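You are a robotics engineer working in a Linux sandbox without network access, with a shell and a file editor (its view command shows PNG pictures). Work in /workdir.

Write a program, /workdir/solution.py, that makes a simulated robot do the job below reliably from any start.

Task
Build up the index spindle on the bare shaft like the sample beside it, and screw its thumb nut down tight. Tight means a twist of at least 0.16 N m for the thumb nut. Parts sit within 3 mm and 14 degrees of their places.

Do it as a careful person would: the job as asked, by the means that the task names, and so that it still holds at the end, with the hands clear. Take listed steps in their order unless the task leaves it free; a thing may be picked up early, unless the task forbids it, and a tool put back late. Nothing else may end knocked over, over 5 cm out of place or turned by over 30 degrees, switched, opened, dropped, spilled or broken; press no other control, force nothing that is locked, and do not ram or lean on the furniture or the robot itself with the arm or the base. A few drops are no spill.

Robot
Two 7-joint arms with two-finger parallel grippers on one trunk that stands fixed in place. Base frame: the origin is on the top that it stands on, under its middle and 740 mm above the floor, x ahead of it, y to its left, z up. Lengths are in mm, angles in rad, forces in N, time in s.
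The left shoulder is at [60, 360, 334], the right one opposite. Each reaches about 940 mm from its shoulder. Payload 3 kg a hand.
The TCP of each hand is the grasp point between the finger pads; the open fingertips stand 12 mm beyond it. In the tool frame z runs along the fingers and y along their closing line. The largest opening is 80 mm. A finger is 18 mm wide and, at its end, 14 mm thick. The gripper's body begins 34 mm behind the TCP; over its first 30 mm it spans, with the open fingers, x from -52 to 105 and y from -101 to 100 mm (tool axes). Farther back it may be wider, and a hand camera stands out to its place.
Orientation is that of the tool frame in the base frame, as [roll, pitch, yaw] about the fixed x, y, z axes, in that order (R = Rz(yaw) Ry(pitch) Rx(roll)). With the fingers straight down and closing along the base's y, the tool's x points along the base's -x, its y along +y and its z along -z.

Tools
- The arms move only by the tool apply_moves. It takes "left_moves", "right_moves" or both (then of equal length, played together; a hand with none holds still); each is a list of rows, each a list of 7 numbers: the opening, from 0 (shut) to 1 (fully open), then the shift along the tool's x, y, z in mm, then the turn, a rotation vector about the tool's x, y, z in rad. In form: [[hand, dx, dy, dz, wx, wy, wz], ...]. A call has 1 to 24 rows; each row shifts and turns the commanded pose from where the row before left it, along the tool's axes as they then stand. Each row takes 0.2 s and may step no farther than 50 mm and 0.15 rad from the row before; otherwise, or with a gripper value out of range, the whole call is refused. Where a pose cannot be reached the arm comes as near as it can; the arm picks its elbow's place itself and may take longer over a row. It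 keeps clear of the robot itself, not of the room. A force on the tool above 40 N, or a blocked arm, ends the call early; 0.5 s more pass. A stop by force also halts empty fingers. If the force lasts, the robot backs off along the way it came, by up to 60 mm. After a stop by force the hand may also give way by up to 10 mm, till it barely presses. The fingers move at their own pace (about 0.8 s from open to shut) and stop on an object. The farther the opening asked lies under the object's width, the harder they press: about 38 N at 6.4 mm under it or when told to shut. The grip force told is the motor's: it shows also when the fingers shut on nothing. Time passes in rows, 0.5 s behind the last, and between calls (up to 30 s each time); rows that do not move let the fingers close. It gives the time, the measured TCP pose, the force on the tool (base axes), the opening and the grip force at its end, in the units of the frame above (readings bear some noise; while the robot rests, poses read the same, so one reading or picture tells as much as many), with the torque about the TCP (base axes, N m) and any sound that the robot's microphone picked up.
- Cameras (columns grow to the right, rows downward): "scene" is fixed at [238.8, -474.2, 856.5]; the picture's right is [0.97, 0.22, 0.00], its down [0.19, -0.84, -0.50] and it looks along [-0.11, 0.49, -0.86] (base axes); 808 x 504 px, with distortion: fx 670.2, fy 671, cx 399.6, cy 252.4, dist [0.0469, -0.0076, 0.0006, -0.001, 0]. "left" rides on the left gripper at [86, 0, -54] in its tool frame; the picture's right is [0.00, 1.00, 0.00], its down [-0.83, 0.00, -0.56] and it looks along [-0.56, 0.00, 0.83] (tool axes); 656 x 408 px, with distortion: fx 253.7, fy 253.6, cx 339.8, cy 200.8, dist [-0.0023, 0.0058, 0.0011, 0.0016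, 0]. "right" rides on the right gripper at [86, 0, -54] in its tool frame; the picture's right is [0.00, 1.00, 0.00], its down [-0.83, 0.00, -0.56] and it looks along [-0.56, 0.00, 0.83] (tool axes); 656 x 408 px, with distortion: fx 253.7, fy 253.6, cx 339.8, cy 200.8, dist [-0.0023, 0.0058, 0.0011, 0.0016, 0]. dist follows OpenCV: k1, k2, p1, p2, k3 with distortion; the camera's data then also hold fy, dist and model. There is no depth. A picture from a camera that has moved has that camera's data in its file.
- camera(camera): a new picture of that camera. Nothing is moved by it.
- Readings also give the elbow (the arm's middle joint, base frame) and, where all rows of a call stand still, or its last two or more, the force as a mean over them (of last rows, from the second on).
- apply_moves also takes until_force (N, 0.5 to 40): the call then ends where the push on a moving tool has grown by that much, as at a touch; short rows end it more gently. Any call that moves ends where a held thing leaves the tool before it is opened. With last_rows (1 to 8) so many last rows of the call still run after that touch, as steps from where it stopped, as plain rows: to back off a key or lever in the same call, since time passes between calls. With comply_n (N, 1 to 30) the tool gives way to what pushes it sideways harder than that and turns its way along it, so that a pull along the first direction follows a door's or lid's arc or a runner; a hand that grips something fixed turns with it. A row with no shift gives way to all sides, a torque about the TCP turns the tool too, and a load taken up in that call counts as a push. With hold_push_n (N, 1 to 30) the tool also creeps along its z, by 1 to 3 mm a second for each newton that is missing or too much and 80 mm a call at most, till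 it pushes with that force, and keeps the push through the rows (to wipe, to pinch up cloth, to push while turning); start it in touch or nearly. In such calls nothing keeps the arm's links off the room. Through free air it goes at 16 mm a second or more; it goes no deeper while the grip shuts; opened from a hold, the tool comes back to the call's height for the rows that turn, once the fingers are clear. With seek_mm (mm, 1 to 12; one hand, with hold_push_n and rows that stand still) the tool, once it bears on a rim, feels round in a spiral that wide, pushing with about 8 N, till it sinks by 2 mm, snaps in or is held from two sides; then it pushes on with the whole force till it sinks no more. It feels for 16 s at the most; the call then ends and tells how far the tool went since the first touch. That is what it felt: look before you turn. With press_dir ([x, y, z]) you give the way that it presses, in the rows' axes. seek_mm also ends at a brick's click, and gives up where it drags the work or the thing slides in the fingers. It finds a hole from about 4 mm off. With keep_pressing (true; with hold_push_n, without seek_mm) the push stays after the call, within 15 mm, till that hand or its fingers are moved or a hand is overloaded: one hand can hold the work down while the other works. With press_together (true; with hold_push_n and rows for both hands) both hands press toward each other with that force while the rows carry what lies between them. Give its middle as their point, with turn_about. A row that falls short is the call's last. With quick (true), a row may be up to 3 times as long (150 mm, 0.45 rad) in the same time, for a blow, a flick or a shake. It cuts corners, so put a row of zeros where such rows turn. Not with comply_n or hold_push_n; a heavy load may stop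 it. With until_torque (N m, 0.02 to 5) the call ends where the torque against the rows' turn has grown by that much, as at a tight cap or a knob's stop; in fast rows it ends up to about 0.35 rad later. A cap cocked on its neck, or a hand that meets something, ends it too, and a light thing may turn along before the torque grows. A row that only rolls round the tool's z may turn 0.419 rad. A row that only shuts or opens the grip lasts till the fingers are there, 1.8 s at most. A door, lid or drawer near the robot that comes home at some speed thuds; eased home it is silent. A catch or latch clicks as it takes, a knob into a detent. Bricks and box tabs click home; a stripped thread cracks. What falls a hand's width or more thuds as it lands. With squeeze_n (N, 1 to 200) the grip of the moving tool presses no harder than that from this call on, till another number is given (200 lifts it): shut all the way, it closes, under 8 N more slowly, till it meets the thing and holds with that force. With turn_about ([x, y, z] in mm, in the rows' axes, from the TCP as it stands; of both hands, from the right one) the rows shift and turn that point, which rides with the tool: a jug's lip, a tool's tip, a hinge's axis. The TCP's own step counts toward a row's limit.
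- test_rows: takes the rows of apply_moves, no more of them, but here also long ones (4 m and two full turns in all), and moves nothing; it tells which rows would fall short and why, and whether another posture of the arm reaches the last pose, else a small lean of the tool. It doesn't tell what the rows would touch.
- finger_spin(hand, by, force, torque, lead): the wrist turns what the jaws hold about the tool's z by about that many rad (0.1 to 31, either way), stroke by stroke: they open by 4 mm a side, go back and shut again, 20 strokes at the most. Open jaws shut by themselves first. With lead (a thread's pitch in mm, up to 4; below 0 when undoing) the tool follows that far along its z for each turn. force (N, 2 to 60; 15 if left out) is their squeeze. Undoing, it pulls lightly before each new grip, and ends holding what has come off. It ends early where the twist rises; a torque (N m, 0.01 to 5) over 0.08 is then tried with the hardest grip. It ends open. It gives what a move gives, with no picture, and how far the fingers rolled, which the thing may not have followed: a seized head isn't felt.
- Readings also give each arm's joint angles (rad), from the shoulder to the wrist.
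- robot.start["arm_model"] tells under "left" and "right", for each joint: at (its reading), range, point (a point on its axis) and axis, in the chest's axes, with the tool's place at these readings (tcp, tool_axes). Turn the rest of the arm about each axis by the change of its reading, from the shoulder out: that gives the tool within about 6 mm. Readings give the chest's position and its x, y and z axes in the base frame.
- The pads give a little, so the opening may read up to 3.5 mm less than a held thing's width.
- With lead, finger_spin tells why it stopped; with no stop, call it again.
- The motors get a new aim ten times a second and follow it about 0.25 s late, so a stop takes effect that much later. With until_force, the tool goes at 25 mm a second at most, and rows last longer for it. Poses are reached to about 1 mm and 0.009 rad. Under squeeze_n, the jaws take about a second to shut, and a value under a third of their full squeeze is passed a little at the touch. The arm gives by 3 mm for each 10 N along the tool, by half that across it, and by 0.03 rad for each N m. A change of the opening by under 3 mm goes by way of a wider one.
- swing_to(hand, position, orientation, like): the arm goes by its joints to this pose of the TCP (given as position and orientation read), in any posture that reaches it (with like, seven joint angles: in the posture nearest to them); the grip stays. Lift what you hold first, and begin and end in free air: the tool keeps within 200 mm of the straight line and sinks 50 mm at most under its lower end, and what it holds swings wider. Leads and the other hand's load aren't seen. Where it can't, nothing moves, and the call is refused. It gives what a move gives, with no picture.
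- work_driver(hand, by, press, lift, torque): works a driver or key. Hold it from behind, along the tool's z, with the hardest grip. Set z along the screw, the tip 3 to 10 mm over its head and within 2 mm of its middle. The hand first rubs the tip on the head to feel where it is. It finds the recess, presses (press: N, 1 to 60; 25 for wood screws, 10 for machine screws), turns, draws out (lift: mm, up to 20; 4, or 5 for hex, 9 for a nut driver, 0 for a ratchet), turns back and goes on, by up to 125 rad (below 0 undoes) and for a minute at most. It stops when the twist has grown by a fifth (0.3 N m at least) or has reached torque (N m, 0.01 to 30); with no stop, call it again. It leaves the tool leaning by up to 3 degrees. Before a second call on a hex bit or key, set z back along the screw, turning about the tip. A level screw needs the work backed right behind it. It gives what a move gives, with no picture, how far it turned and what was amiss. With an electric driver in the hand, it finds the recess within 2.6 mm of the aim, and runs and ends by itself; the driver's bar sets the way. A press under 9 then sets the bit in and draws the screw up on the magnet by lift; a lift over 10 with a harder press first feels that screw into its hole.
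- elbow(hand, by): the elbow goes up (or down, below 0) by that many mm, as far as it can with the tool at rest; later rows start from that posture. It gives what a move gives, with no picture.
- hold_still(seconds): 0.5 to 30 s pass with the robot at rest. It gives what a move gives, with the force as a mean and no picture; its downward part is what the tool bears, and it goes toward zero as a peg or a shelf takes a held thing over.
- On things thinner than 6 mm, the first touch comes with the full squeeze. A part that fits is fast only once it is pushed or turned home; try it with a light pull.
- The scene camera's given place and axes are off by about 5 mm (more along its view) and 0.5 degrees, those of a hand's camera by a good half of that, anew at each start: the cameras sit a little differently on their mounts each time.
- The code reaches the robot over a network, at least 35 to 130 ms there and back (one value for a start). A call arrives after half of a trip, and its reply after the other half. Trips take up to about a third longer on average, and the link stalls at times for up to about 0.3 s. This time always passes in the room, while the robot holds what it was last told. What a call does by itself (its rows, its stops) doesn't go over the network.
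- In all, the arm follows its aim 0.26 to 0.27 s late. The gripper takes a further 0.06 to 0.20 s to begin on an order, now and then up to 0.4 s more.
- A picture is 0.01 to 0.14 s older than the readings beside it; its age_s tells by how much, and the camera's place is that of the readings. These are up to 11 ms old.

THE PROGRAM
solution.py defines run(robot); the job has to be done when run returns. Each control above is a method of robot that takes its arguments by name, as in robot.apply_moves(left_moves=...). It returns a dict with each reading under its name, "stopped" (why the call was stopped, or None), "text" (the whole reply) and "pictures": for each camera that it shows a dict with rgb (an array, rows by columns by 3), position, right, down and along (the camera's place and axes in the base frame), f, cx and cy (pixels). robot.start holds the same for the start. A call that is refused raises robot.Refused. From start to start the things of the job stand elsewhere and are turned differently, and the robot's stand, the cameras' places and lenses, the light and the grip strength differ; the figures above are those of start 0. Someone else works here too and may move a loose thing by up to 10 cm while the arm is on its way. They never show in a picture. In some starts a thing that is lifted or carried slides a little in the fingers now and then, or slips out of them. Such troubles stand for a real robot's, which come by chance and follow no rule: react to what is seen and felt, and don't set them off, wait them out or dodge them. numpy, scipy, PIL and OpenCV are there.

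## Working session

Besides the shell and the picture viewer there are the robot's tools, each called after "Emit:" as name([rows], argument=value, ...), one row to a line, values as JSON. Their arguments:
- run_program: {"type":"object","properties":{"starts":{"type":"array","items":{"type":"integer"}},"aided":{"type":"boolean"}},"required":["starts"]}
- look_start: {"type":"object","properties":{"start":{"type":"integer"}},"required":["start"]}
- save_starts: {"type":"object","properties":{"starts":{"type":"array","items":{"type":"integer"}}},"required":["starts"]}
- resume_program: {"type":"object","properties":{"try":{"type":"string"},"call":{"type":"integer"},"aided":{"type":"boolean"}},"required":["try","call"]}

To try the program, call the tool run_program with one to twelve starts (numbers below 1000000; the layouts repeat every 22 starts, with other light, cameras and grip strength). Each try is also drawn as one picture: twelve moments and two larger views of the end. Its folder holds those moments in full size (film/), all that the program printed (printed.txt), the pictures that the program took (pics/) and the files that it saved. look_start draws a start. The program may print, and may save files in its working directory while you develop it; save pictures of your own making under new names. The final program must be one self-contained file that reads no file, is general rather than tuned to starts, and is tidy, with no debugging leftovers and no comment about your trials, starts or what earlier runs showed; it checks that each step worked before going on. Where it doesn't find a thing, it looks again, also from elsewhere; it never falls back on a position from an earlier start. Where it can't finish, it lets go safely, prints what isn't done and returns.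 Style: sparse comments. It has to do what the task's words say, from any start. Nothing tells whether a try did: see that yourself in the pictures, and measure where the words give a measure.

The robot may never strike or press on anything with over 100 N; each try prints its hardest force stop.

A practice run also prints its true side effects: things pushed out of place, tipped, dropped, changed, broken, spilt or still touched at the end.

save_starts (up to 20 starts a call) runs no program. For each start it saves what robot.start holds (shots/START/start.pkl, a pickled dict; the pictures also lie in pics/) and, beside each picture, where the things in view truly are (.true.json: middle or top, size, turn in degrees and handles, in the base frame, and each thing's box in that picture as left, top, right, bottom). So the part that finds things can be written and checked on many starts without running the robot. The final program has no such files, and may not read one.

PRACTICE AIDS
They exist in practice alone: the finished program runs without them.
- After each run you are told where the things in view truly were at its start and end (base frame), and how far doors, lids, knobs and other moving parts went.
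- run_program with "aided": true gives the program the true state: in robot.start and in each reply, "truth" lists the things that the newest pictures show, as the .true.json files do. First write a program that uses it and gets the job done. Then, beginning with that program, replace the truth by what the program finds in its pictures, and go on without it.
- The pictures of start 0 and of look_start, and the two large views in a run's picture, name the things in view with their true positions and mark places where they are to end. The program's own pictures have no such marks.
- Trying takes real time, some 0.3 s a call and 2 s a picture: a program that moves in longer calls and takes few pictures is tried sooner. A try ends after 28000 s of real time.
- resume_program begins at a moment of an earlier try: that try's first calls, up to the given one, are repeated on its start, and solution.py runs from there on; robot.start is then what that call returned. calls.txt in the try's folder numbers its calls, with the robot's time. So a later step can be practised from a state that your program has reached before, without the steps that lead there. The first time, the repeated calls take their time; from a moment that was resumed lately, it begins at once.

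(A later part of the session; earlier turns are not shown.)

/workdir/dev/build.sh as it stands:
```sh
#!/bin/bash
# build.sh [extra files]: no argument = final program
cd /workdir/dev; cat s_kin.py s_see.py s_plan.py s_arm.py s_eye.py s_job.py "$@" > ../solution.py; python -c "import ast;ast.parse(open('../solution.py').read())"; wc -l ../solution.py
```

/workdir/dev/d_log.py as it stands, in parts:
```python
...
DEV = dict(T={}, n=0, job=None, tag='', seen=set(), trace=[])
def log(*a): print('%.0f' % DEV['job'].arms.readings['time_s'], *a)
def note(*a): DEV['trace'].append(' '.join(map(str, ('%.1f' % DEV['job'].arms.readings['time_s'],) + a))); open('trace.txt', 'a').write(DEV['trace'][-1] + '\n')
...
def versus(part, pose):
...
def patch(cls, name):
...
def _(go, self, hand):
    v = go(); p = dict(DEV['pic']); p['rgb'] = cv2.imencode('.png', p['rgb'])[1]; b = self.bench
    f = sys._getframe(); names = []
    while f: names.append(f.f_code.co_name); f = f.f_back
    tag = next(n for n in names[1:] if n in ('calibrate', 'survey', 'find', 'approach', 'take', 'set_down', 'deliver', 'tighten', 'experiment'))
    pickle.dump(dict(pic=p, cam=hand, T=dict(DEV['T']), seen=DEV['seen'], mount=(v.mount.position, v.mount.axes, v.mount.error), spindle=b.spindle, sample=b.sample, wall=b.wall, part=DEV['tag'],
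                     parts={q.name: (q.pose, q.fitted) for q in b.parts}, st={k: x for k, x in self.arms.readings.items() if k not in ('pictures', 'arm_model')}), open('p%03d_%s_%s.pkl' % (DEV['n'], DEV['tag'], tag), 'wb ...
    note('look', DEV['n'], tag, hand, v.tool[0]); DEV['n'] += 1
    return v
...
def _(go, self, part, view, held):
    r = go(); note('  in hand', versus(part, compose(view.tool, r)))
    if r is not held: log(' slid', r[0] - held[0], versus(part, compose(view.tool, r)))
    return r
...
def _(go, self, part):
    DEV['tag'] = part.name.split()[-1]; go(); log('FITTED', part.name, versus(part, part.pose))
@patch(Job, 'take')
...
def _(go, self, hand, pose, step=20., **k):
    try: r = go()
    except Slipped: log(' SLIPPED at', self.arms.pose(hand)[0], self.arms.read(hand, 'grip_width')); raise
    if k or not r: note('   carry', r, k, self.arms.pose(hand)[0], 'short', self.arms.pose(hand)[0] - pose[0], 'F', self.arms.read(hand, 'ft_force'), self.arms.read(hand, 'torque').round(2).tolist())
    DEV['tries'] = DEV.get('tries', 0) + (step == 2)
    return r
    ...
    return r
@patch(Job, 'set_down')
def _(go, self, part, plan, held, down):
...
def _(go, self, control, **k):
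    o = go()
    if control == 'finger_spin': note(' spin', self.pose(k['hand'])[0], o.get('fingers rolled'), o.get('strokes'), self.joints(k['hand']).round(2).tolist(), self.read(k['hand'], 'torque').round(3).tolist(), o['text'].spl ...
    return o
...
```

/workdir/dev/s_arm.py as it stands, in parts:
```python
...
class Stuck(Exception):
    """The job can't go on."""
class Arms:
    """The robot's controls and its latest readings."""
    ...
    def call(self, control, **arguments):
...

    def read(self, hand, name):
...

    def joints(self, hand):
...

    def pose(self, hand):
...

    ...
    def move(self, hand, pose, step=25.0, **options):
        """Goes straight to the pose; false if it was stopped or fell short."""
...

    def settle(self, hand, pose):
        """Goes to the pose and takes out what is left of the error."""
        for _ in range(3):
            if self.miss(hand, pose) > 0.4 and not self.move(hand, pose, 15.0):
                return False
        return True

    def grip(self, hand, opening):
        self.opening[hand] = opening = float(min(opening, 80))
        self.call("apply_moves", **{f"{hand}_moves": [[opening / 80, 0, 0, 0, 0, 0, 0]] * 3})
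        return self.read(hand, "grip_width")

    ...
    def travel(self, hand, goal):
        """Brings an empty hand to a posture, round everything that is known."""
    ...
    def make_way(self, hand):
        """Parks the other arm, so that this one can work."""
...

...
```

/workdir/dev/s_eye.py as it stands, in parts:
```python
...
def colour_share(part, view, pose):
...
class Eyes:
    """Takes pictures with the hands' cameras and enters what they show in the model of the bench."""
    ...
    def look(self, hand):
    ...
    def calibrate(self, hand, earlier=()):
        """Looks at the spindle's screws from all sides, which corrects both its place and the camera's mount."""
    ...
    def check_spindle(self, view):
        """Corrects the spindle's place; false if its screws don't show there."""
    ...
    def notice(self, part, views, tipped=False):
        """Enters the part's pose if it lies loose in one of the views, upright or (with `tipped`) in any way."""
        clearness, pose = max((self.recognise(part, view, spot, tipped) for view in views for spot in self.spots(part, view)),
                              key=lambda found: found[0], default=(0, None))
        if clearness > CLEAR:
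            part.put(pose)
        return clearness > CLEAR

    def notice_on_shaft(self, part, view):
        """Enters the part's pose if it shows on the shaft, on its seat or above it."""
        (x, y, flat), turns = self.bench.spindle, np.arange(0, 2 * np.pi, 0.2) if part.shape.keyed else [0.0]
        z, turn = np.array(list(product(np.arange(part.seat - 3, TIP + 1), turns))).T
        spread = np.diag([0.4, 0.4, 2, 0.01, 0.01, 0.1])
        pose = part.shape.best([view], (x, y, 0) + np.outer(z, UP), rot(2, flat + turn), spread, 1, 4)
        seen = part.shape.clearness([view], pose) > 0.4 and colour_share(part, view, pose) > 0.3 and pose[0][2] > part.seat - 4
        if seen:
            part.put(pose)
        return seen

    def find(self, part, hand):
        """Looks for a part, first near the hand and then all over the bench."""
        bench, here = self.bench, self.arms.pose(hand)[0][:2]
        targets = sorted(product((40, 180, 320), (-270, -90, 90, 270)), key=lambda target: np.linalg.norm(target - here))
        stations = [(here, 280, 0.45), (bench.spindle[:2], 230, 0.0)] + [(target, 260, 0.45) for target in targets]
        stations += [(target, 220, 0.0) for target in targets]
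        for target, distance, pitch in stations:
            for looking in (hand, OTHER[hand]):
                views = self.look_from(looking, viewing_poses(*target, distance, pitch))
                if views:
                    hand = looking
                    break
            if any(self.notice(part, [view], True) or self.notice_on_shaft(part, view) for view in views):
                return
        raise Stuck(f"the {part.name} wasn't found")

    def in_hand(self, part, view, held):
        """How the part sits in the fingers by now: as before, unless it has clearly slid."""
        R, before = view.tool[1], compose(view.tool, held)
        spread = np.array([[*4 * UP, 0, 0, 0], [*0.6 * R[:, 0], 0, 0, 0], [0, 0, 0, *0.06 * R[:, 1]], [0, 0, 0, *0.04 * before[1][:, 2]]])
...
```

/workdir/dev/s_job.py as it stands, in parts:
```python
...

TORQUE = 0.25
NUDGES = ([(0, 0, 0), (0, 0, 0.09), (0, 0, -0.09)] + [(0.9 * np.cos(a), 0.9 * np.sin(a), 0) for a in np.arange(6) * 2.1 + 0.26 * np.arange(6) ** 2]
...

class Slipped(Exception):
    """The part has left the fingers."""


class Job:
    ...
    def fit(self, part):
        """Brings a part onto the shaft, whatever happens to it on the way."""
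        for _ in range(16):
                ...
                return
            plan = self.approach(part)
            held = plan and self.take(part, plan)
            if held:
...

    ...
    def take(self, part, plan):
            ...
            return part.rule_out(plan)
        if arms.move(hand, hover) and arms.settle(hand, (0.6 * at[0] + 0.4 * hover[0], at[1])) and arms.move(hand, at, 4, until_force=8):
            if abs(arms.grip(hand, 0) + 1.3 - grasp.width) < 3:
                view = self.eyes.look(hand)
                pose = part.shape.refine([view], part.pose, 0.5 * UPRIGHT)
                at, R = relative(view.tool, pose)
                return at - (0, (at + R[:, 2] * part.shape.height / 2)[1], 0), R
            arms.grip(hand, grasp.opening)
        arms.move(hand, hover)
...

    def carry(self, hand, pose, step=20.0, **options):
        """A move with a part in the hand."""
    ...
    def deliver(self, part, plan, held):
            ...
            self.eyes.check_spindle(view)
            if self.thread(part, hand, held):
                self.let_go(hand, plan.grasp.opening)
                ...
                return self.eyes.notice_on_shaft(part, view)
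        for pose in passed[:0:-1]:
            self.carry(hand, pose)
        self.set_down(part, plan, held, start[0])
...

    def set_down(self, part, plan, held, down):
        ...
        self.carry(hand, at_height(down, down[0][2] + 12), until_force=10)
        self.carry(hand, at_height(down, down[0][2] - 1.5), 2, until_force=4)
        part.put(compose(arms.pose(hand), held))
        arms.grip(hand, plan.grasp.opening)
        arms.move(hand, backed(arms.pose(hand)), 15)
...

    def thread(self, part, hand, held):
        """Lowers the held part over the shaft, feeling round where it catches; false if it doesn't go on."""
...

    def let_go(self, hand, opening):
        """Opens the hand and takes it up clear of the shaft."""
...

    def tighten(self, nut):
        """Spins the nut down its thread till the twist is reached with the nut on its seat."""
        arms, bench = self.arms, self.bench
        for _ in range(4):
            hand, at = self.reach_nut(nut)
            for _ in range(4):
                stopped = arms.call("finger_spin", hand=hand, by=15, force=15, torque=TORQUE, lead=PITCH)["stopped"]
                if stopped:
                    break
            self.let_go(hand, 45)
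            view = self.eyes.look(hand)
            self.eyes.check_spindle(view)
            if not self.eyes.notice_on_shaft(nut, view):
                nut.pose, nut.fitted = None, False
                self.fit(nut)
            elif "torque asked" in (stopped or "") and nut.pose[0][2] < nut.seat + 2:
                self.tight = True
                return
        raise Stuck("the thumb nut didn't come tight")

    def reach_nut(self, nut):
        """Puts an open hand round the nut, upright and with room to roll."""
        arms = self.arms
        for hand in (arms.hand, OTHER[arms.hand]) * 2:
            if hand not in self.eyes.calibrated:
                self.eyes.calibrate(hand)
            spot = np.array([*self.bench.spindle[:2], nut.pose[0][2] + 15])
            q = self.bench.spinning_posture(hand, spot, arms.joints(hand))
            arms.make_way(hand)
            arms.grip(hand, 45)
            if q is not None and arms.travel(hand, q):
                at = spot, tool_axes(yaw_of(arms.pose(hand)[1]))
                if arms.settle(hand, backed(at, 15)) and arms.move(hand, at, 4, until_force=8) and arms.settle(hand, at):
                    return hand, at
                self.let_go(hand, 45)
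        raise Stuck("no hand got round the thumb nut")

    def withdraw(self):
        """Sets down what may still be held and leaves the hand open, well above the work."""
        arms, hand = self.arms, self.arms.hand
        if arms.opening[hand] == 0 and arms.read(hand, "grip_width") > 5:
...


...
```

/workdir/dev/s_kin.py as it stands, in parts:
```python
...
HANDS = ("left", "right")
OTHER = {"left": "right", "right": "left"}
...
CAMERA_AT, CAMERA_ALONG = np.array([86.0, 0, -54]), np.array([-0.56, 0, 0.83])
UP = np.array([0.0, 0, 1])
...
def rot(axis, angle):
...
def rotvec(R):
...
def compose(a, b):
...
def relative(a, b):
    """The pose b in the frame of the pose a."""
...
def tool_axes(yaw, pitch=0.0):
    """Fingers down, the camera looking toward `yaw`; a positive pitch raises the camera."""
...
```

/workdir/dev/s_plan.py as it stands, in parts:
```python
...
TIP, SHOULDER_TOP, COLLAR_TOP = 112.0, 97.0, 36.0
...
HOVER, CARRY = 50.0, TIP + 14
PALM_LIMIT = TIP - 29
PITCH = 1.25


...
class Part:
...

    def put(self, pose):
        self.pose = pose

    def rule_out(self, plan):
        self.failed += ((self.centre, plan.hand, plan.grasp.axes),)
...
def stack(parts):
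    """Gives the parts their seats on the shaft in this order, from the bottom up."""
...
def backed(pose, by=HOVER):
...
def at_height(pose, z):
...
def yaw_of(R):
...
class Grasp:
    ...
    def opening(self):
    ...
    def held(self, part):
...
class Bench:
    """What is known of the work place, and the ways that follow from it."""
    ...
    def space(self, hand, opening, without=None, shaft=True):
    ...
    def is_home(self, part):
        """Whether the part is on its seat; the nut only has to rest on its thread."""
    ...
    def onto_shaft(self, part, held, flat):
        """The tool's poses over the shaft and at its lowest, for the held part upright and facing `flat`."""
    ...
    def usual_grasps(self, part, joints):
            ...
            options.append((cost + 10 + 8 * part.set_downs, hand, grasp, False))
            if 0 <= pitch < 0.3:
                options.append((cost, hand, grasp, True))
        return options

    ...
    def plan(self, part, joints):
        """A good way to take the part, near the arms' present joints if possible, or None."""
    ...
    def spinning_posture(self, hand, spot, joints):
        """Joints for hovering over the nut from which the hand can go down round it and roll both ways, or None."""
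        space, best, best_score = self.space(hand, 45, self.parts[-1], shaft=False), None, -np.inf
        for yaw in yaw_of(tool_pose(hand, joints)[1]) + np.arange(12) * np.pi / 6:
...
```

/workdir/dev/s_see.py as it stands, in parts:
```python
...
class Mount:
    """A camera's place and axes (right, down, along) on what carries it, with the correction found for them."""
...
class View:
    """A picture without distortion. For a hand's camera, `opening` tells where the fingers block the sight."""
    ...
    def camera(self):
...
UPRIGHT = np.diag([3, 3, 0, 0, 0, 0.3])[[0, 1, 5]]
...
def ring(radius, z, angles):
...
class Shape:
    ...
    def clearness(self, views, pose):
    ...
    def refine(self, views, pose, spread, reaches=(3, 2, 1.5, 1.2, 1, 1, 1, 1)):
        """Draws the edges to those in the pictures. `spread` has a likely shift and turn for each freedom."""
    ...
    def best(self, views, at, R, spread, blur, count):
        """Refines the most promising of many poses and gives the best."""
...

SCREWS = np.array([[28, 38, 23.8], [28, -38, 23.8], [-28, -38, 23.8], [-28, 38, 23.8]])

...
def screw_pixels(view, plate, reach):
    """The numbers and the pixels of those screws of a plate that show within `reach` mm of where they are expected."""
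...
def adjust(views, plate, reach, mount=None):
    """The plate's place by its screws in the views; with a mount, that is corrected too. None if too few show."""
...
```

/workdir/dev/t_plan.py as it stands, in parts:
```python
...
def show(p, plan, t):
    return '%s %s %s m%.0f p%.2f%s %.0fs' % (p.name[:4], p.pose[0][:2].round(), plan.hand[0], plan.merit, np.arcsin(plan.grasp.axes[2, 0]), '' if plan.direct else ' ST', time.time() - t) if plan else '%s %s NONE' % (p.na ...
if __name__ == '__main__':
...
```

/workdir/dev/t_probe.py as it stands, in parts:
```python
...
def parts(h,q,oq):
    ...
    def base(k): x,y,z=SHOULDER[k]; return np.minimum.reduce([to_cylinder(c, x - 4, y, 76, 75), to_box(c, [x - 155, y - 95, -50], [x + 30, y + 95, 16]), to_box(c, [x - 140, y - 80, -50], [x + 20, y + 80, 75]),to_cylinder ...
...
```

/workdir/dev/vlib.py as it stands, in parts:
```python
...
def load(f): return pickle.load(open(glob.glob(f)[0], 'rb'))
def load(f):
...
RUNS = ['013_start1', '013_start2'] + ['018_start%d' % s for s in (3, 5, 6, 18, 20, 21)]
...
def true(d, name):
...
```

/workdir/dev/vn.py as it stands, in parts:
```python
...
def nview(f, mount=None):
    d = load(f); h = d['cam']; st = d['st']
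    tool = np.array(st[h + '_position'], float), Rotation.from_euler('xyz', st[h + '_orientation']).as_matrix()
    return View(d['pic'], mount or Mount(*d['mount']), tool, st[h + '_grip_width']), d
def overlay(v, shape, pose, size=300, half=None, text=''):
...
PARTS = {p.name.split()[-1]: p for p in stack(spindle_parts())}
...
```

Emit:
resume_program(try="020_start1", call=407, aided=true)

```text
start 1: the program ran to its end; ended at 864 s after 138 calls; force stops 0; side effects: spindle nut is still touched; picture: runs/021_start1/film.png
truly, at the start (base frame, mm): toothed pulley middle [235.0, 69.0, 10.0], turned 19.0 degrees; slotted disc middle [347.0, -16.0, 7.0], turned 33.0 degrees; shaft spacer middle [187.0, -174.0, 7.0], turned -140.0 degrees; sensor flag middle [159.0, 214.0, 7.0], turned -68.0 degrees; thumb nut middle [130.0, -229.0, 7.0], turned 86.0 degrees; spindle base middle [155.0, 0.0, 56.0], turned -90.0 degrees
truly, at the end (base frame, mm): toothed pulley middle [155.0, 1.0, 46.0], turned -92.0 degrees; slotted disc middle [155.0, 1.0, 63.0], turned -89.0 degrees; shaft spacer middle [155.0, 1.0, 77.0], turned -140.0 degrees; sensor flag middle [163.0, 1.0, 90.0], turned -89.0 degrees; thumb nut middle [155.0, 1.0, 105.0], turned 88.0 degrees; spindle base middle [155.0, 1.0, 56.0], turned -89.0 degrees
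41.8 0.056
open -0.006666666666666667 [([155.0, 0.0, 105.0], 97.0), ([155.0, 0.0, 56.0], -90.0)]
shut 28.1 [0.6 0.2 0.7] -0.008333333333333333 [([155.0, 0.0, 105.0], 97.0), ([155.0, 0.0, 56.0], -90.0)]
-0.023 0.13 0.130 [([155.0, 0.0, 105.0], 96.0), ([155.0, 0.0, 56.0], -90.0)]
-0.051 0.14 0.140 [([155.0, 0.0, 105.0], 95.0), ([155.0, 0.0, 56.0], -90.0)]
-0.079 0.21 0.173 [([155.0, 0.0, 105.0], 93.0), ([155.0, 0.0, 56.0], -90.0)]
-0.112 0.18 0.168 [([155.0, 0.0, 105.0], 92.0), ([155.0, 0.0, 56.0], -90.0)]
-0.139 0.23 0.130 [([155.0, 0.0, 105.0], 91.0), ([155.0, 0.0, 56.0], -90.0)]
-0.169 0.21 0.202 [([155.0, 0.0, 105.0], 89.0), ([155.0, 0.0, 56.0], -90.0)]
-0.199 0.2 0.155 [([155.0, 0.0, 105.0], 88.0), ([155.0, 0.0, 56.0], -90.0)]
-0.227 0.24 0.177 [([155.0, 0.0, 105.0], 86.0), ([155.0, 0.0, 56.0], -90.0)]
-0.260 0.27 0.212 [([155.0, 0.0, 105.0], 85.0), ([155.0, 0.0, 56.0], -90.0)]
-0.286 0.31 0.193 [([155.0, 0.0, 105.0], 84.0), ([155.0, 0.0, 56.0], -90.0)]
-0.312 0.31 0.180 [([155.0, 0.0, 105.0], 83.0), ([155.0, 0.0, 56.0], -90.0)]
-0.345 0.3 0.227 [([155.0, 0.0, 105.0], 81.0), ([155.0, 0.0, 56.0], -91.0)]
undo
0.031 -0.06 -0.020 [([155.0, 0.0, 105.0], 81.0), ([155.0, 0.0, 56.0], -91.0)]
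0.060 -0.14 -0.117 [([155.0, 0.0, 105.0], 81.0), ([155.0, 0.0, 56.0], -91.0)]
0.084 -0.2 -0.143 [([155.0, 0.0, 105.0], 81.0), ([155.0, 0.0, 56.0], -90.0)]
0.115 -0.29 -0.275 [([155.0, 0.0, 105.0], 82.0), ([155.0, 0.0, 56.0], -90.0)]
0.147 -0.16 -0.143 [([155.0, 0.0, 105.0], 84.0), ([155.0, 0.0, 56.0], -90.0)]
0.173 -0.23 -0.222 [([155.0, 0.0, 105.0], 85.0), ([155.0, 0.0, 56.0], -90.0)]
0.205 -0.23 -0.153 [([155.0, 1.0, 105.0], 86.0), ([155.0, 1.0, 56.0], -89.0)]
0.231 -0.28 -0.193 [([155.0, 1.0, 105.0], 88.0), ([155.0, 1.0, 56.0], -89.0)]
```

```bash
cd /workdir/dev
cat > v12.py <<'EOF'
from vn import *
A0 = Rotation.from_matrix(np.stack([[0, 1, 0], [-.829, 0, -.559], [-.559, 0, .829]], 1)).as_matrix()
def oview(f, m):
    d = load(f); h = d['cam']; st = d['st']
    tool = np.array(st[h + '_position'], float), Rotation.from_euler('xyz', st[h + '_orientation']).as_matrix()
    return View(d['pic'], m, tool, st[h + '_grip_width']), d
data = []
for run in RUNS + ['019_start1', '019_start2']:
    for hand in HANDS:
        m = Mount(CAMERA_AT, A0, np.zeros(6)); fs = sorted(glob.glob(f'../runs/{run}/p*.pkl'))
        pick = lambda *keys: [(f, *oview(f, m)) for f in fs if any(k in f for k in keys) and load(f)['cam'] == hand]
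        cal = pick('cal'); hov = pick('hover', 'approach'); shut = pick('shut', 'take')
        if not cal or not shut: continue
        by = shut[0][2]['T']['base']['centre'][1]; data.append((run, hand, m, by, [c[1] for c in cal], hov, shut))
for z, k in eval(sys.argv[1]):
    SCREWS[:] = np.array([[28, 38, 0], [28, -38, 0], [-28, -38, 0], [-28, 38, 0]]) * k + (0, 0, z); E = {'h': [], 's': []}; line = ''
    for run, hand, m, by, cal, hov, shut in data:
        m.error = np.zeros(6); b = adjust(cal, np.array([155, by, np.pi]), 9, m); n0 = len(E['s'])
        for key, vs in (('h', hov), ('s', shut)):
            for f, v, d in vs:
                name = f.split('_')[-2]; at, a = true(d, name)
                if d['T'][name]['tilt'] or abs(at[2]) > .5 or abs(v.tool[1][2, 0]) > .3 or np.linalg.norm(at - v.tool[0]) > 80: continue
                at[2] = 0; p = PARTS[name].shape.refine([v], (at, rot(2, a)), UPRIGHT); E[key].append((list(PARTS).index(name), *(v.tool[1].T @ (p[0] - at))[:2]))
        line += ' %.1f' % np.mean([e[1] for e in E['s'][n0:]])
    print(z, k, line)
    for key, e in E.items():
        e = np.array(e); print('  ', key, len(e), e[:, 1:].mean(0), e[:, 1:].std(0), 'by part', np.array([e[e[:, 0] == j, 1].mean() for j in range(5)]))
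EOF
export OMP_NUM_THREADS=1; python v12.py "[(23.8,1),(23.3,1)]" > /tmp/o1 & python v12.py "[(23.0,1),(23.8,.997)]"; wait; cat /tmp/o1
```

```text
23.0 1  -0.8 1.2 0.6 0.0 0.3 0.8 0.1 -0.4 -0.0 -0.1 0.7 -0.3 -0.5 0.6 0.8 -0.9 0.6 -0.3 0.2
   h 59 [ 0.09 -0.07] [0.35 0.42] by part [ 0.03  0.1  -0.03  0.37  0.04]
   s 46 [ 0.17 -0.07] [0.64 0.48] by part [-0.03  0.17  0.1   0.57  0.14]
23.8 0.997  -1.3 0.7 0.0 -0.4 0.0 0.2 -0.3 -1.1 -0.4 -0.7 0.2 -0.9 -1.2 0.1 0.3 -1.4 -0.0 -0.8 -0.2
   h 59 [-0.3  -0.08] [0.36 0.41] by part [-0.35 -0.27 -0.45 -0.02 -0.33]
   s 46 [-0.35 -0.09] [0.65 0.46] by part [-0.56 -0.28 -0.5   0.05 -0.36]
23.8 1  -1.5 0.6 -0.1 -0.6 -0.0 -0.1 -0.5 -1.4 -0.6 -1.0 0.1 -1.2 -1.5 -0.1 -0.0 -1.6 -0.3 -1.0 -0.4
   h 59 [-0.29 -0.1 ] [0.37 0.4 ] by part [-0.35 -0.24 -0.47 -0.01 -0.33]
   s 46 [-0.59 -0.13] [0.68 0.45] by part [-0.83 -0.38 -0.89 -0.16 -0.63]
23.3 1  -1.1 1.0 0.3 -0.2 0.2 0.5 -0.1 -0.8 -0.2 -0.5 0.5 -0.6 -0.9 0.3 0.5 -1.2 0.3 -0.5 0.0
   h 59 [-0.06 -0.08] [0.35 0.41] by part [-0.12 -0.03 -0.19  0.23 -0.09]
   s 46 [-0.12 -0.1 ] [0.65 0.47] by part [-0.35 -0.04 -0.26  0.3  -0.14]
```

```bash
cd /workdir/dev; grep -n " 41[0-9]\.[0-9] s" ../runs/019_start1/calls.txt; grep -n " 15[0-9]\.[0-9] s" ../runs/019_start2/calls.txt
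cat > e11.py <<'EOF'

np.set_printoptions(suppress=True, precision=2, linewidth=200)
def run(robot):
    b = Bench(448); a = Arms(robot, b); h = 'left'; a.opening[h] = 0
    def T(): return [(x['name'][-4:], x['centre'], x['yaw'], x['tilt']) for x in robot.camera(camera=h)['truth'] if x['centre'][2] > 50 and ('nut' in x['name'] or 'base' in x['name'] or 'pul' in x['name'])]
    p0, R = a.pose(h); print(p0, T())
    for k, d in enumerate(([0, 0, 0], [-3.5, 0, 0], [-1, -2.5, 0], [-.7, 0, 0], [0, 1, 0])):
        if k:
            a.move(h, at_height(a.pose(h), p0[2] + 3), 5); a.settle(h, (p0 + d + 3 * UP, R)); a.move(h, (p0 + d - 8 * UP, R), 1.2, until_force=6)
            print('caught', a.pose(h)[0], a.readings['stopped'])
        t = a.readings['time_s']
        o = a.call('apply_moves', left_moves=[[0] * 7] * 2, hold_push_n=8, seek_mm=4)
        print('%.0f' % (o['time_s'] - t), a.pose(h)[0], a.read(h, 'ft_force'), o['stopped'], '|', o['text'].split('chest axes')[-1][70:].replace('\n', ' | '), T())
EOF
./build.sh e11.py
```

```text
259:259 410.7 s apply_moves
260:260 411.5 s apply_moves
261:261 412.3 s apply_moves
262:262 413.1 s apply_moves
263:263 414.8 s apply_moves
264:264 415.6 s apply_moves
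265:265 416.5 s apply_moves
266:266 417.3 s apply_moves
267:267 418.1 s apply_moves
268:268 419.4 s apply_moves
89:89 150.7 s apply_moves
90:90 152.2 s apply_moves
91:91 153.0 s apply_moves
92:92 153.8 s apply_moves
93:93 154.6 s apply_moves
94:94 155.3 s apply_moves
95:95 156.6 s apply_moves
96:96 157.4 s apply_moves
97:97 158.4 s apply_moves
98:98 159.1 s apply_moves
99:99 159.9 s apply_moves
1480 ../solution.py
```

Emit:
resume_program(try="019_start1", call=263, aided=true)

```text
start 1: the program ran to its end; ended at 477 s after 31 calls; force stops 0; side effects: spindle nut is still touched; picture: runs/022_start1/film.png
truly, at the start (base frame, mm): toothed pulley middle [235.0, 69.0, 10.0], turned 19.0 degrees; slotted disc middle [347.0, -16.0, 7.0], turned 33.0 degrees; shaft spacer middle [187.0, -174.0, 7.0], turned -140.0 degrees; sensor flag middle [159.0, 214.0, 7.0], turned -68.0 degrees; thumb nut middle [130.0, -229.0, 7.0], turned 86.0 degrees; spindle base middle [155.0, 0.0, 56.0], turned -90.0 degrees
truly, at the end (base frame, mm): toothed pulley middle [155.0, 2.0, 46.0], turned -92.0 degrees; slotted disc middle [155.0, 2.0, 63.0], turned -89.0 degrees; shaft spacer middle [155.0, 2.0, 77.0], turned -140.0 degrees; sensor flag middle [162.0, 2.0, 90.0], turned -90.0 degrees; thumb nut middle [155.0, 2.0, 112.0], turned 95.0 degrees; spindle base middle [155.0, 2.0, 56.0], turned -90.0 degrees
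[158.3   3.1 126.5] [(' nut', [157.0, 2.0, 119.0], 87.0, 1), ('base', [155.0, 0.0, 56.0], -90.0, 0)]
6 [157.2   3.2 120.2] [-2.3 -0.4  1. ] stopped in row 2 (left hand): it sank and bears again, or is held from two sides; the commanded pose is now the measured one |  (left hand): it sank and bears again, or is held from two sides; the commanded pose is now the measured one [(' nut', [156.0, 1.0, 113.0], 92.0, 16), ('base', [155.0, 0.0, 56.0], -90.0, 0)]
caught [154.1   3.7 127.3] stopped in row 4 (left hand): the force on the tool changed by as much as was asked; the commanded pose now lies on the row's line, as far along as the tool got
10 [156.1   1.4 119.2] [-0.2  0.7  1.1] stopped in row 2 (left hand): it sank and bears again, or is held from two sides; the commanded pose is now the measured one |  (left hand): it sank and bears again, or is held from two sides; the commanded pose is now the measured one [(' nut', [155.0, 0.0, 112.0], 95.0, 0), ('base', [155.0, 0.0, 56.0], -90.0, 0)]
caught [157.3   1.1 126.5] stopped in row 5 (left hand): the force on the tool changed by as much as was asked; the commanded pose now lies on the row's line, as far along as the tool got
9 [155.9   2.5 119.3] [ 2.5 -2.7  5.4] None |  [(' nut', [155.0, 1.0, 112.0], 94.0, 0), ('base', [155.0, 1.0, 56.0], -90.0, 0)]
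caught [157.7   2.5 126.4] stopped in row 4 (left hand): the force on the tool changed by as much as was asked; the commanded pose now lies on the row's line, as far along as the tool got
8 [156.    2.8 119.3] [-1.3 -1.  -0.2] stopped in row 2 (left hand): it sank and bears again, or is held from two sides; the commanded pose is now the measured one |  (left hand): it sank and bears again, or is held from two sides; the commanded pose is now the measured one [(' nut', [155.0, 1.0, 112.0], 94.0, 0), ('base', [155.0, 1.0, 56.0], -90.0, 0)]
caught [158.2   3.8 126.6] stopped in row 5 (left hand): the force on the tool changed by as much as was asked; the commanded pose now lies on the row's line, as far along as the tool got
10 [155.9   3.4 119.4] [ 2.  -6.2  3.3] None |  [(' nut', [155.0, 2.0, 112.0], 95.0, 0), ('base', [155.0, 2.0, 56.0], -90.0, 0)]
```

Emit:
resume_program(try="019_start2", call=90, aided=true)

```text
start 2: the program ran to its end; ended at 221 s after 31 calls; force stops 5, the hardest at 40 N; side effects: spindle pulley is still touched; picture: runs/023_start2/film.png
truly, at the start (base frame, mm): toothed pulley middle [221.0, -146.0, 10.0], turned 48.0 degrees; slotted disc middle [269.0, 90.0, 7.0], turned 66.0 degrees; shaft spacer middle [144.0, 191.0, 7.0], turned 148.0 degrees; sensor flag middle [201.0, 182.0, 7.0], turned -84.0 degrees; thumb nut middle [290.0, -41.0, 7.0], turned 3.0 degrees; spindle base middle [155.0, 50.0, 56.0], turned -90.0 degrees
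truly, at the end (base frame, mm): toothed pulley middle [155.0, 50.0, 68.0], turned -91.0 degrees; slotted disc middle [269.0, 90.0, 7.0], turned 66.0 degrees; shaft spacer middle [144.0, 191.0, 7.0], turned 148.0 degrees; sensor flag middle [201.0, 182.0, 7.0], turned -84.0 degrees; thumb nut middle [290.0, -41.0, 7.0], turned 3.0 degrees; spindle base middle [155.0, 50.0, 56.0], turned -90.0 degrees
e', [155.0, 50.0, 56.0], -90.0, 0)]
8 [154.9  50.   77.9] [ 0.1  0.2 -1. ] stopped in row 2 (left hand): the force on the tool passed its limit at 40 N (the readings are from after the stop); the commanded pose is now the measured one |  the hardest at 40 N | stopped in row 2 (left hand): the force on the tool passed its limit at 40 N (the readings are from after the stop); the commanded pose is now the measured one [('lley', [155.0, 50.0, 68.0], -91.0, 0), ('base', [155.0, 50.0, 56.0], -90.0, 0)]
caught [152.6  51.1 124.2] None
6 [154.7  49.7  78. ] [ 0.  -0.8  0.1] stopped in row 2 (left hand): the force on the tool passed its limit at 40 N (the readings are from after the stop); the commanded pose is now the measured one |  the hardest at 40 N | stopped in row 2 (left hand): the force on the tool passed its limit at 40 N (the readings are from after the stop); the commanded pose is now the measured one [('lley', [155.0, 50.0, 68.0], -91.0, 1), ('base', [155.0, 50.0, 56.0], -90.0, 0)]
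caught [155.   48.2 123. ] None
8 [154.8  49.4  78.1] [ 0.1  0.7 -0.9] stopped in row 2 (left hand): the force on the tool passed its limit at 40 N (the readings are from after the stop); the commanded pose is now the measured one |  the hardest at 40 N | stopped in row 2 (left hand): the force on the tool passed its limit at 40 N (the readings are from after the stop); the commanded pose is now the measured one [('lley', [155.0, 50.0, 68.0], -91.0, 1), ('base', [155.0, 50.0, 56.0], -90.0, 0)]
caught [155.8  50.8 123.2] None
10 [155.2  50.1  78. ] [-1.  -0.8 -0.8] stopped in row 2 (left hand): the force on the tool passed its limit at 40 N (the readings are from after the stop); the commanded pose is now the measured one |  the hardest at 40 N | stopped in row 2 (left hand): the force on the tool passed its limit at 40 N (the readings are from after the stop); the commanded pose is now the measured one [('lley', [155.0, 50.0, 68.0], -91.0, 2), ('base', [155.0, 50.0, 56.0], -90.0, 0)]
caught [156.   52.4 124.6] None
6 [155.4  50.4  77.8] [-0.4 -0.3  0. ] stopped in row 2 (left hand): the force on the tool passed its limit at 40 N (the readings are from after the stop); the commanded pose is now the measured one |  the hardest at 40 N | stopped in row 2 (left hand): the force on the tool passed its limit at 40 N (the readings are from after the stop); the commanded pose is now the measured one [('lley', [155.0, 50.0, 68.0], -91.0, 2), ('base', [155.0, 50.0, 56.0], -90.0, 0)]
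```

```bash
cd /workdir/dev
python - <<'EOF'
def sub(f, *pairs):
    s = open(f).read()
    for a, b in pairs:
        assert s.count(a) == 1, (f, a, s.count(a))
        s = s.replace(a, b)
    open(f, 'w').write(s)
def between(f, a, b, new):
    s = open(f).read(); i = s.index(a); j = s.index(b, i) if b else len(s); open(f, 'w').write(s[:i] + new + s[j:])
open('ed.py', 'w').write('''def sub(f, *pairs):
    s = open(f).read()
    for a, b in pairs:
        assert s.count(a) == 1, (f, a, s.count(a))
        s = s.replace(a, b)
    open(f, 'w').write(s)
def between(f, a, b, new):
    s = open(f).read(); i = s.index(a); j = s.index(b, i) if b else len(s); open(f, 'w').write(s[:i] + new + s[j:])
''')
sub('s_see.py', ("SCREWS = np.array([[28, 38, 23.8], [28, -38, 23.8], [-28, -38, 23.8], [-28, 38, 23.8]])", "SCREWS = np.array([(x, y, 23.2) for x in (-28, 28) for y in (-38, 38)])"))
between('s_arm.py', "    def settle(", "    def grip(", "")
sub('s_plan.py', ("            if 0 <= pitch < 0.3:\n", "            if 0 <= pitch < 0.3 and not on_shaft:\n"),
    ('''    def put(self, pose):
        self.pose = pose

''', ''))
between('s_eye.py', "    def notice_on_shaft(", "    def find(", '''    def notice_on_shaft(self, part, view):
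        """Enters the part's pose if it shows on the shaft: snug on it, or else hanging loosely round the thread."""
        (x, y, flat), turns = self.bench.spindle, np.arange(0, 2 * np.pi, 0.2) if part.shape.keyed else [0.0]
        z, turn = np.array(list(product(np.arange(part.seat - 3, TIP + 1), turns))).T
        at, R = (x, y, 0) + np.outer(z, UP), rot(2, flat + turn)
        for spread in (np.diag([0, 0, 2, 0, 0, 0.1])[[2, 5]], np.diag([1, 1, 1, 0.1, 0.1, 0.1])):
            pose = part.shape.best([view], at, R, spread, 1, 4)
            near = np.linalg.norm(pose[0][:2] - (x, y)) < 5 and pose[0][2] > part.seat - 4
            if near and part.shape.clearness([view], pose) > 0.4 and colour_share(part, view, pose) > 0.3:
                part.pose = pose
                return True
        return False

''')
between('s_eye.py', "    def in_hand(", None, '''    def in_grip(self, part, view):
        """The pose in the tool's frame of a part that has just been gripped where it lay."""
        known, seen = (relative(view.tool, pose) for pose in (part.pose, part.shape.refine([view], part.pose, UPRIGHT)))
        at, R = seen if abs(seen[0][0] - known[0][0]) > 3 else known
        return at - (0, (at + R[:, 2] * part.shape.height / 2)[1], 0), R

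    def in_hand(self, part, view, held):
        """How the part sits in the fingers by now: only turned a little, unless it has clearly slid."""
        before = compose(view.tool, held)
        freedoms = np.array([[*4 * UP, 0, 0, 0], [0, 0, 0, *0.06 * view.tool[1][:, 1]], [0, 0, 0, *0.06 * before[1][:, 2]]])
        now = part.shape.refine([view], before, freedoms, (4, 3, 3, 2, 2, 1.5, 1.2, 1, 1, 1, 1))
        turn = rotvec(before[1].T @ now[1])
        if abs(now[0][2] - before[0][2]) + 20 * np.hypot(*turn[:2]) > 2.5:
            return relative(view.tool, now)
        return held[0], held[1] @ rot(2, turn[2])
''')
sub('s_eye.py', ("            part.put(pose)\n        return clearness", "            part.pose = pose\n        return clearness"))
between('s_job.py', "TORQUE = ", "class Slipped", '''TWIST = 0.25
NUDGES = [(0, 0, 0), (0, 0, 0), (0, 0, 0.1), (0, 0, -0.1), (1.2, 0, 0), (-1.2, 0, 0), (0, 1.2, 0), (0, -1.2, 0),
          (0, 0, 0.2), (0, 0, -0.2), (2.5, 0, 0), (-2.5, 0, 0), (0, 2.5, 0), (0, -2.5, 0)]


''')
between('s_job.py', "        if arms.move(hand, hover) and arms.settle", "            arms.grip(hand, grasp.opening)", '''        if arms.move(hand, hover) and arms.move(hand, (0.5 * (at[0] + hover[0]), at[1])) and arms.move(hand, at, 3, until_force=8):
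            if abs(arms.grip(hand, 0) + 1.3 - grasp.width) < 3:
                return self.eyes.in_grip(part, self.eyes.look(hand))
''')
sub('s_job.py', ("        part.put(compose(arms.pose(hand), held))\n", "        part.pose = compose(arms.pose(hand), held)\n"),
    ("self.carry(hand, at_height(down, down[0][2] - 1.5), 2, until_force=4)", "self.carry(hand, at_height(down, down[0][2] - 1.5), 1.3, until_force=4)"),
    ("            if self.thread(part, hand, held):", "            if (self.start_nut if part is self.bench.parts[-1] else self.thread)(part, hand, held):"))
between('s_job.py', "    def thread(", "    def let_go(", '''    def lower(self, part, hand, held, start, end, nudge=(0, 0, 0)):
        """Takes the held part down the shaft between two heights; gives the height that its underside gets to."""
        axis = compose(self.arms.pose(hand), held)[1][:, 0]
        flat = self.bench.spindle[2] + nudge[2] if part.shape.keyed else np.arctan2(axis[1], axis[0])
        p, R = self.bench.onto_shaft(part, held, flat)[0]
        p = p + R @ (*nudge[:2], 0) - CARRY * UP
        # The flat leaves the thread less room on its side of the bore.
        aside = ring(0.8 * part.shape.keyed * (start > TIP), 0, flat)
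        self.carry(hand, at_height(self.arms.pose(hand), p[2] + start))
        self.carry(hand, (p + aside + start * UP, R))
        self.carry(hand, (p + end * UP, R), 1.2, until_force=8)
        return compose(self.arms.pose(hand), held)[0][2]

    def thread(self, part, hand, held):
        """Slides a sleeve over the shaft's shoulder, trying round where it catches; false if it doesn't go on."""
        height = TIP
        for nudge in NUDGES:
            height = self.lower(part, hand, held, height + 3, SHOULDER_TOP - 9, nudge)
            if height < SHOULDER_TOP - 5:
                pose = self.arms.pose(hand)
                self.carry(hand, at_height(pose, max(pose[0][2] - height + part.seat + 1, PALM_LIMIT)), 2.5, until_force=10)
                return True
        return False

    def start_nut(self, nut, hand, held):
        """Sets the nut on the start of its thread; false if it doesn't go on."""
        for _ in range(3):
            if self.lower(nut, hand, held, TIP + 3, TIP - 7.5) > TIP - 4:
                self.arms.call("apply_moves", **{f"{hand}_moves": [[0] * 7] * 2}, hold_push_n=8, seek_mm=4,
                               press_dir=(-self.arms.pose(hand)[1][2]).tolist())
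            if compose(self.arms.pose(hand), held)[0][2] < TIP - 4:
                return True
        return False

''')
sub('s_job.py', ("        for pose in passed[:0:-1]:\n", "            self.carry(hand, at_height(self.arms.pose(hand), plan.over[0][2]), 8)\n        for pose in passed[:0:-1]:\n"))
between('s_job.py', "    def tighten(", "    def withdraw(", '''    def tighten(self, nut):
        """Spins the nut down to its seat and then pulls it tight."""
        for _ in range(6):
            hand, seated = self.reach_nut(nut), nut.pose[0][2] < nut.seat + 1.5
            if self.spin_down(hand) and seated:
                pass
            self.let_go(hand, 45)
            view = self.eyes.look(hand)
            self.eyes.check_spindle(view)
        raise Stuck("the thumb nut didn't come tight")

''')
between('s_job.py', "    def tighten(", "    def withdraw(", '''    def tighten(self, nut):
        """Spins the nut down to its seat and then pulls it tight."""
        bears = False
        for _ in range(8):
            hand = self.reach_nut(nut)
            if bears:
                self.tight = self.pull_tight(hand)
            else:
                bears = any(self.spin(hand) for _ in range(3))
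            self.let_go(hand, NUT_OPENING)
            if not self.eyes.inspect(nut, hand):
                nut.fitted = False
                self.fit(nut)
            bears &= nut.pose[0][2] < nut.seat + 2
            self.tight &= bears
            if self.tight:
                return
        raise Stuck("the thumb nut didn't come tight")

    def spin(self, hand):
        """Spins the nut on lightly; true once it bears."""
        return "twist" in (self.arms.call("finger_spin", hand=hand, by=15, force=25, torque=0.08, lead=PITCH)["stopped"] or "")

    def pull_tight(self, hand):
        """Turns the nut in small steps till the twist is reached, which is less than would turn the base."""
        arms, twists = self.arms, []
        arms.call("apply_moves", **{f"{hand}_moves": [[0] * 7] * 3}, squeeze_n=200)
        arms.grip(hand, 0)
        while len(twists) < 16 and sum(twists[-3:]) < 3 * TWIST:
            arms.call("apply_moves", **{f"{hand}_moves": [[0, 0, 0, 0, 0, 0, 0.018]] * 2})
            twists.append(arms.read(hand, "torque")[2])
        return sum(twists[-3:]) > 3 * 0.8 * TWIST

    def reach_nut(self, nut):
        """Puts an open hand round the nut, upright and with room to roll."""
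        arms, bench = self.arms, self.bench
        for hand in (arms.hand, OTHER[arms.hand]) * 2:
            if hand not in self.eyes.calibrated:
                self.eyes.calibrate(hand)
            spot = np.array([*bench.spindle[:2], nut.pose[0][2] + 15])
            q = bench.spinning_posture(hand, spot, arms.joints(hand))
            arms.make_way(hand)
            arms.grip(hand, NUT_OPENING)
            if q is not None and arms.travel(hand, q):
                at = spot, tool_axes(yaw_of(arms.pose(hand)[1]))
                if arms.move(hand, backed(at, 20)) and arms.move(hand, at, 3, until_force=8):
                    return hand
                self.let_go(hand, NUT_OPENING)
        raise Stuck("no hand got round the thumb nut")

''')
sub('s_job.py', ('''                view = self.eyes.look(hand)
                self.eyes.check_spindle(view)
                part.pose = None
                return self.eyes.notice_on_shaft(part, view)
''', '''                return self.eyes.inspect(part, hand)
'''))
sub('s_eye.py', ("    def find(", '''    def inspect(self, part, hand):
        """Looks down on the spindle; true if the part is where it belongs."""
        view, part.pose = self.look(hand), None
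        self.check_spindle(view)
        return self.notice_on_shaft(part, view) and self.bench.is_home(part)

    def find('''))
sub('s_plan.py', ("PITCH = 1.25\n", "PITCH, NUT_OPENING = 1.25, 45.0\n"), ("self.space(hand, 45, self.parts[-1], shaft=False)", "self.space(hand, NUT_OPENING, self.parts[-1], shaft=False)"))
sub('d_log.py', ("if r is not held: log(' slid'", "if r[0] is not held[0]: log(' slid'"), ("(step == 2)", "(step == 1.2)"), ("'set_down', 'deliver', 'tighten'", "'set_down', 'inspect', 'deliver', 'tighten'"),
  ("@patch(Job, 'set_down')", '''@patch(Job, 'start_nut')
def _(go, self, part, hand, held):
    DEV['tries'] = 0; DEV['seeks'] = 0; r = go()
    if DEV['seeks'] or not r: log(' start nut', r, 'tries', DEV['tries'], 'seeks', DEV['seeks'])
    return r
@patch(Job, 'pull_tight')
def _(go, self, hand):
    DEV['tw'] = []; r = go(); log(' twists', r, DEV['tw'][2:], 'grip', self.arms.read(hand, 'finger_force')); return r
@patch(Job, 'set_down')'''),
  ("    if control == 'finger_spin'", "    DEV['seeks'] = DEV.get('seeks', 0) + ('seek_mm' in k); DEV.setdefault('tw', []).append(round(float(self.read(self.hand, 'torque')[2]), 2))\n    if control == 'finger_spin'"),
  ("log('FITTED', part.name, versus(part, part.pose))", "note('FITTED', part.name, versus(part, part.pose))"))
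EOF
cat > v13.py <<'EOF'
# in_grip / in_hand / on-shaft on stored data
from vn import *
A0 = Rotation.from_matrix(np.stack([[0, 1, 0], [-.829, 0, -.559], [-.559, 0, .829]], 1)).as_matrix()
def oview(f, M):
    d = load(f); h = d['cam']; st = d['st']
    if h == 'scene': return None, d
    tool = np.array(st[h + '_position'], float), Rotation.from_euler('xyz', st[h + '_orientation']).as_matrix()
    return View(d['pic'], M[h], tool, st[h + '_grip_width']), d
E = []; S = []
for run in RUNS[int(sys.argv[1])::2]:
    M = {h: Mount(CAMERA_AT, A0, np.zeros(6)) for h in HANDS}; fs = sorted(glob.glob(f'../runs/{run}/p*.pkl')); V = [(f, *oview(f, M)) for f in fs]
    by = V[-1][2]['T']['base']['centre'][1]; b = Bench(448); b.sample = np.array([255, by + 260, np.pi]); eyes = Eyes(None, b)
    for h in HANDS:
        c = [v for f, v, d in V if 'cal' + h in f]
        if c: b.spindle = adjust(c, np.array([155, by, np.pi]), 9, M[h])
    P = {p.name.split()[-1]: p for p in b.parts}
    for f, v, d in V:
        name, tag = f[:-4].split('_')[-2:]
        if name not in P or v is None: continue
        p = P[name]; at, a = true(d, name)
        if tag == 'hover': at[2] = 0; p.pose = p.shape.refine([v], (at, rot(2, a)), UPRIGHT)
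        if tag == 'shut': held = eyes.in_grip(p, v)
        if tag == 'over' and v.tool[0][2] - at[2] < 30:
            h = eyes.in_hand(p, v, held); e = v.tool[1].T @ (compose(v.tool, h)[0] - at); R = compose(v.tool, h)[1]
            E.append((*e, np.degrees(rotvec(R @ rot(2, -a))[2]) * p.shape.keyed))
            if h[0] is not held[0] or d['T'][name]['tilt'] > 1 or np.linalg.norm(e) > 1.6: print(f[8:], 'slid' if h[0] is not held[0] else 'kept', h[0] - held[0], 'err', e, 'tilt %.1f' % np.degrees(np.arccos(min(1, R[2, 2]))), d['T'][name]['tilt'], 'screws', len(screw_pixels(v, b.spindle, 4)))
            if np.linalg.norm(at[:2] - b.spindle[:2]) < 10: S.append(len(screw_pixels(v, b.spindle, 4)))
        if tag == 'after':
            r = eyes.notice_on_shaft(p, v); line = '%s %s %s' % (f[8:], r, r and '%s %.2f %.2f' % (p.pose[0] - at, p.shape.clearness([v], p.pose), colour_share(p, v, p.pose)))
            k = b.parts.index(p); wrong = [q.name for q in b.parts[k + 1:k + 2] if eyes.notice_on_shaft(q, v)]
            if wrong or not r or abs(p.pose[0][2] - p.seat - 7 * (name == 'nut')) > 1 or p.shape.clearness([v], p.pose) < .55: print(line, wrong)
print(np.mean(E, 0), np.std(E, 0), np.bincount(S))
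EOF
export OMP_NUM_THREADS=1; python v13.py 0 > /tmp/o1 2>&1 & python v13.py 1; wait; cat /tmp/o1
```

```text
013_start2/p022_pulley_after.pkl True [-0.02 -0.11 -1.15] 0.75 0.80 []
013_start2/p039_spacer_after.pkl True [-0.02 -0.11 -0.48] 0.46 0.43 []
013_start2/p047_flag_after.pkl True [-0.02 -0.17 -0.34] 0.73 0.69 []
018_start18/p022_pulley_after.pkl True [ 0.02  0.01 -1.21] 0.82 0.88 []
018_start18/p043_spacer_after.pkl True [ 0.02  0.   -0.91] 0.52 0.45 []
018_start21/p018_pulley_after.pkl True [-0.14  0.04 -1.26] 0.82 0.89 []
[ 0.07  0.1  -0.04  0.55] [0.5  0.28 0.35 0.76] [ 0  0  0 11]
013_start1/p038_spacer_after.pkl True [-0.02 -0.16  0.24] 0.53 0.51 []
013_start1/p046_flag_after.pkl True [-0.02 -0.14 -0.55] 0.75 0.72 []
018_start3/p022_pulley_after.pkl True [-0.17 -0.14 -2.01] 0.91 0.84 []
018_start3/p027_disc_over.pkl slid [0.2  0.   3.17] err [0.55 0.23 0.18] tilt 1.8 0 screws 2
018_start3/p054_spacer_after.pkl True [-0.25  0.69 -1.73] 0.54 0.46 []
018_start3/p064_flag_over.pkl slid [-0.39 -0.21  3.26] err [ 0.11 -0.11 -0.01] tilt 4.3 4 screws 3
018_start6/p043_spacer_after.pkl True [-0.02 -0.06 -0.5 ] 0.50 0.52 []
018_start20/p034_disc_after.pkl True [-0.03 -0.01 -1.52] 1.01 0.95 []
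[ 0.04  0.   -0.08  0.18] [0.6  0.33 0.37 0.72] [ 0  0  3 11  2]
```

```bash
cd /workdir/dev; python - <<'EOF'
from ed import *
sub('s_eye.py', ("pose) > 0.4 and colour_share(part, view, pose) > 0.3:", "pose) > 0.36 and colour_share(part, view, pose) > 0.25:"))
EOF
./build.sh d_log.py
```

```text
1635 ../solution.py
```

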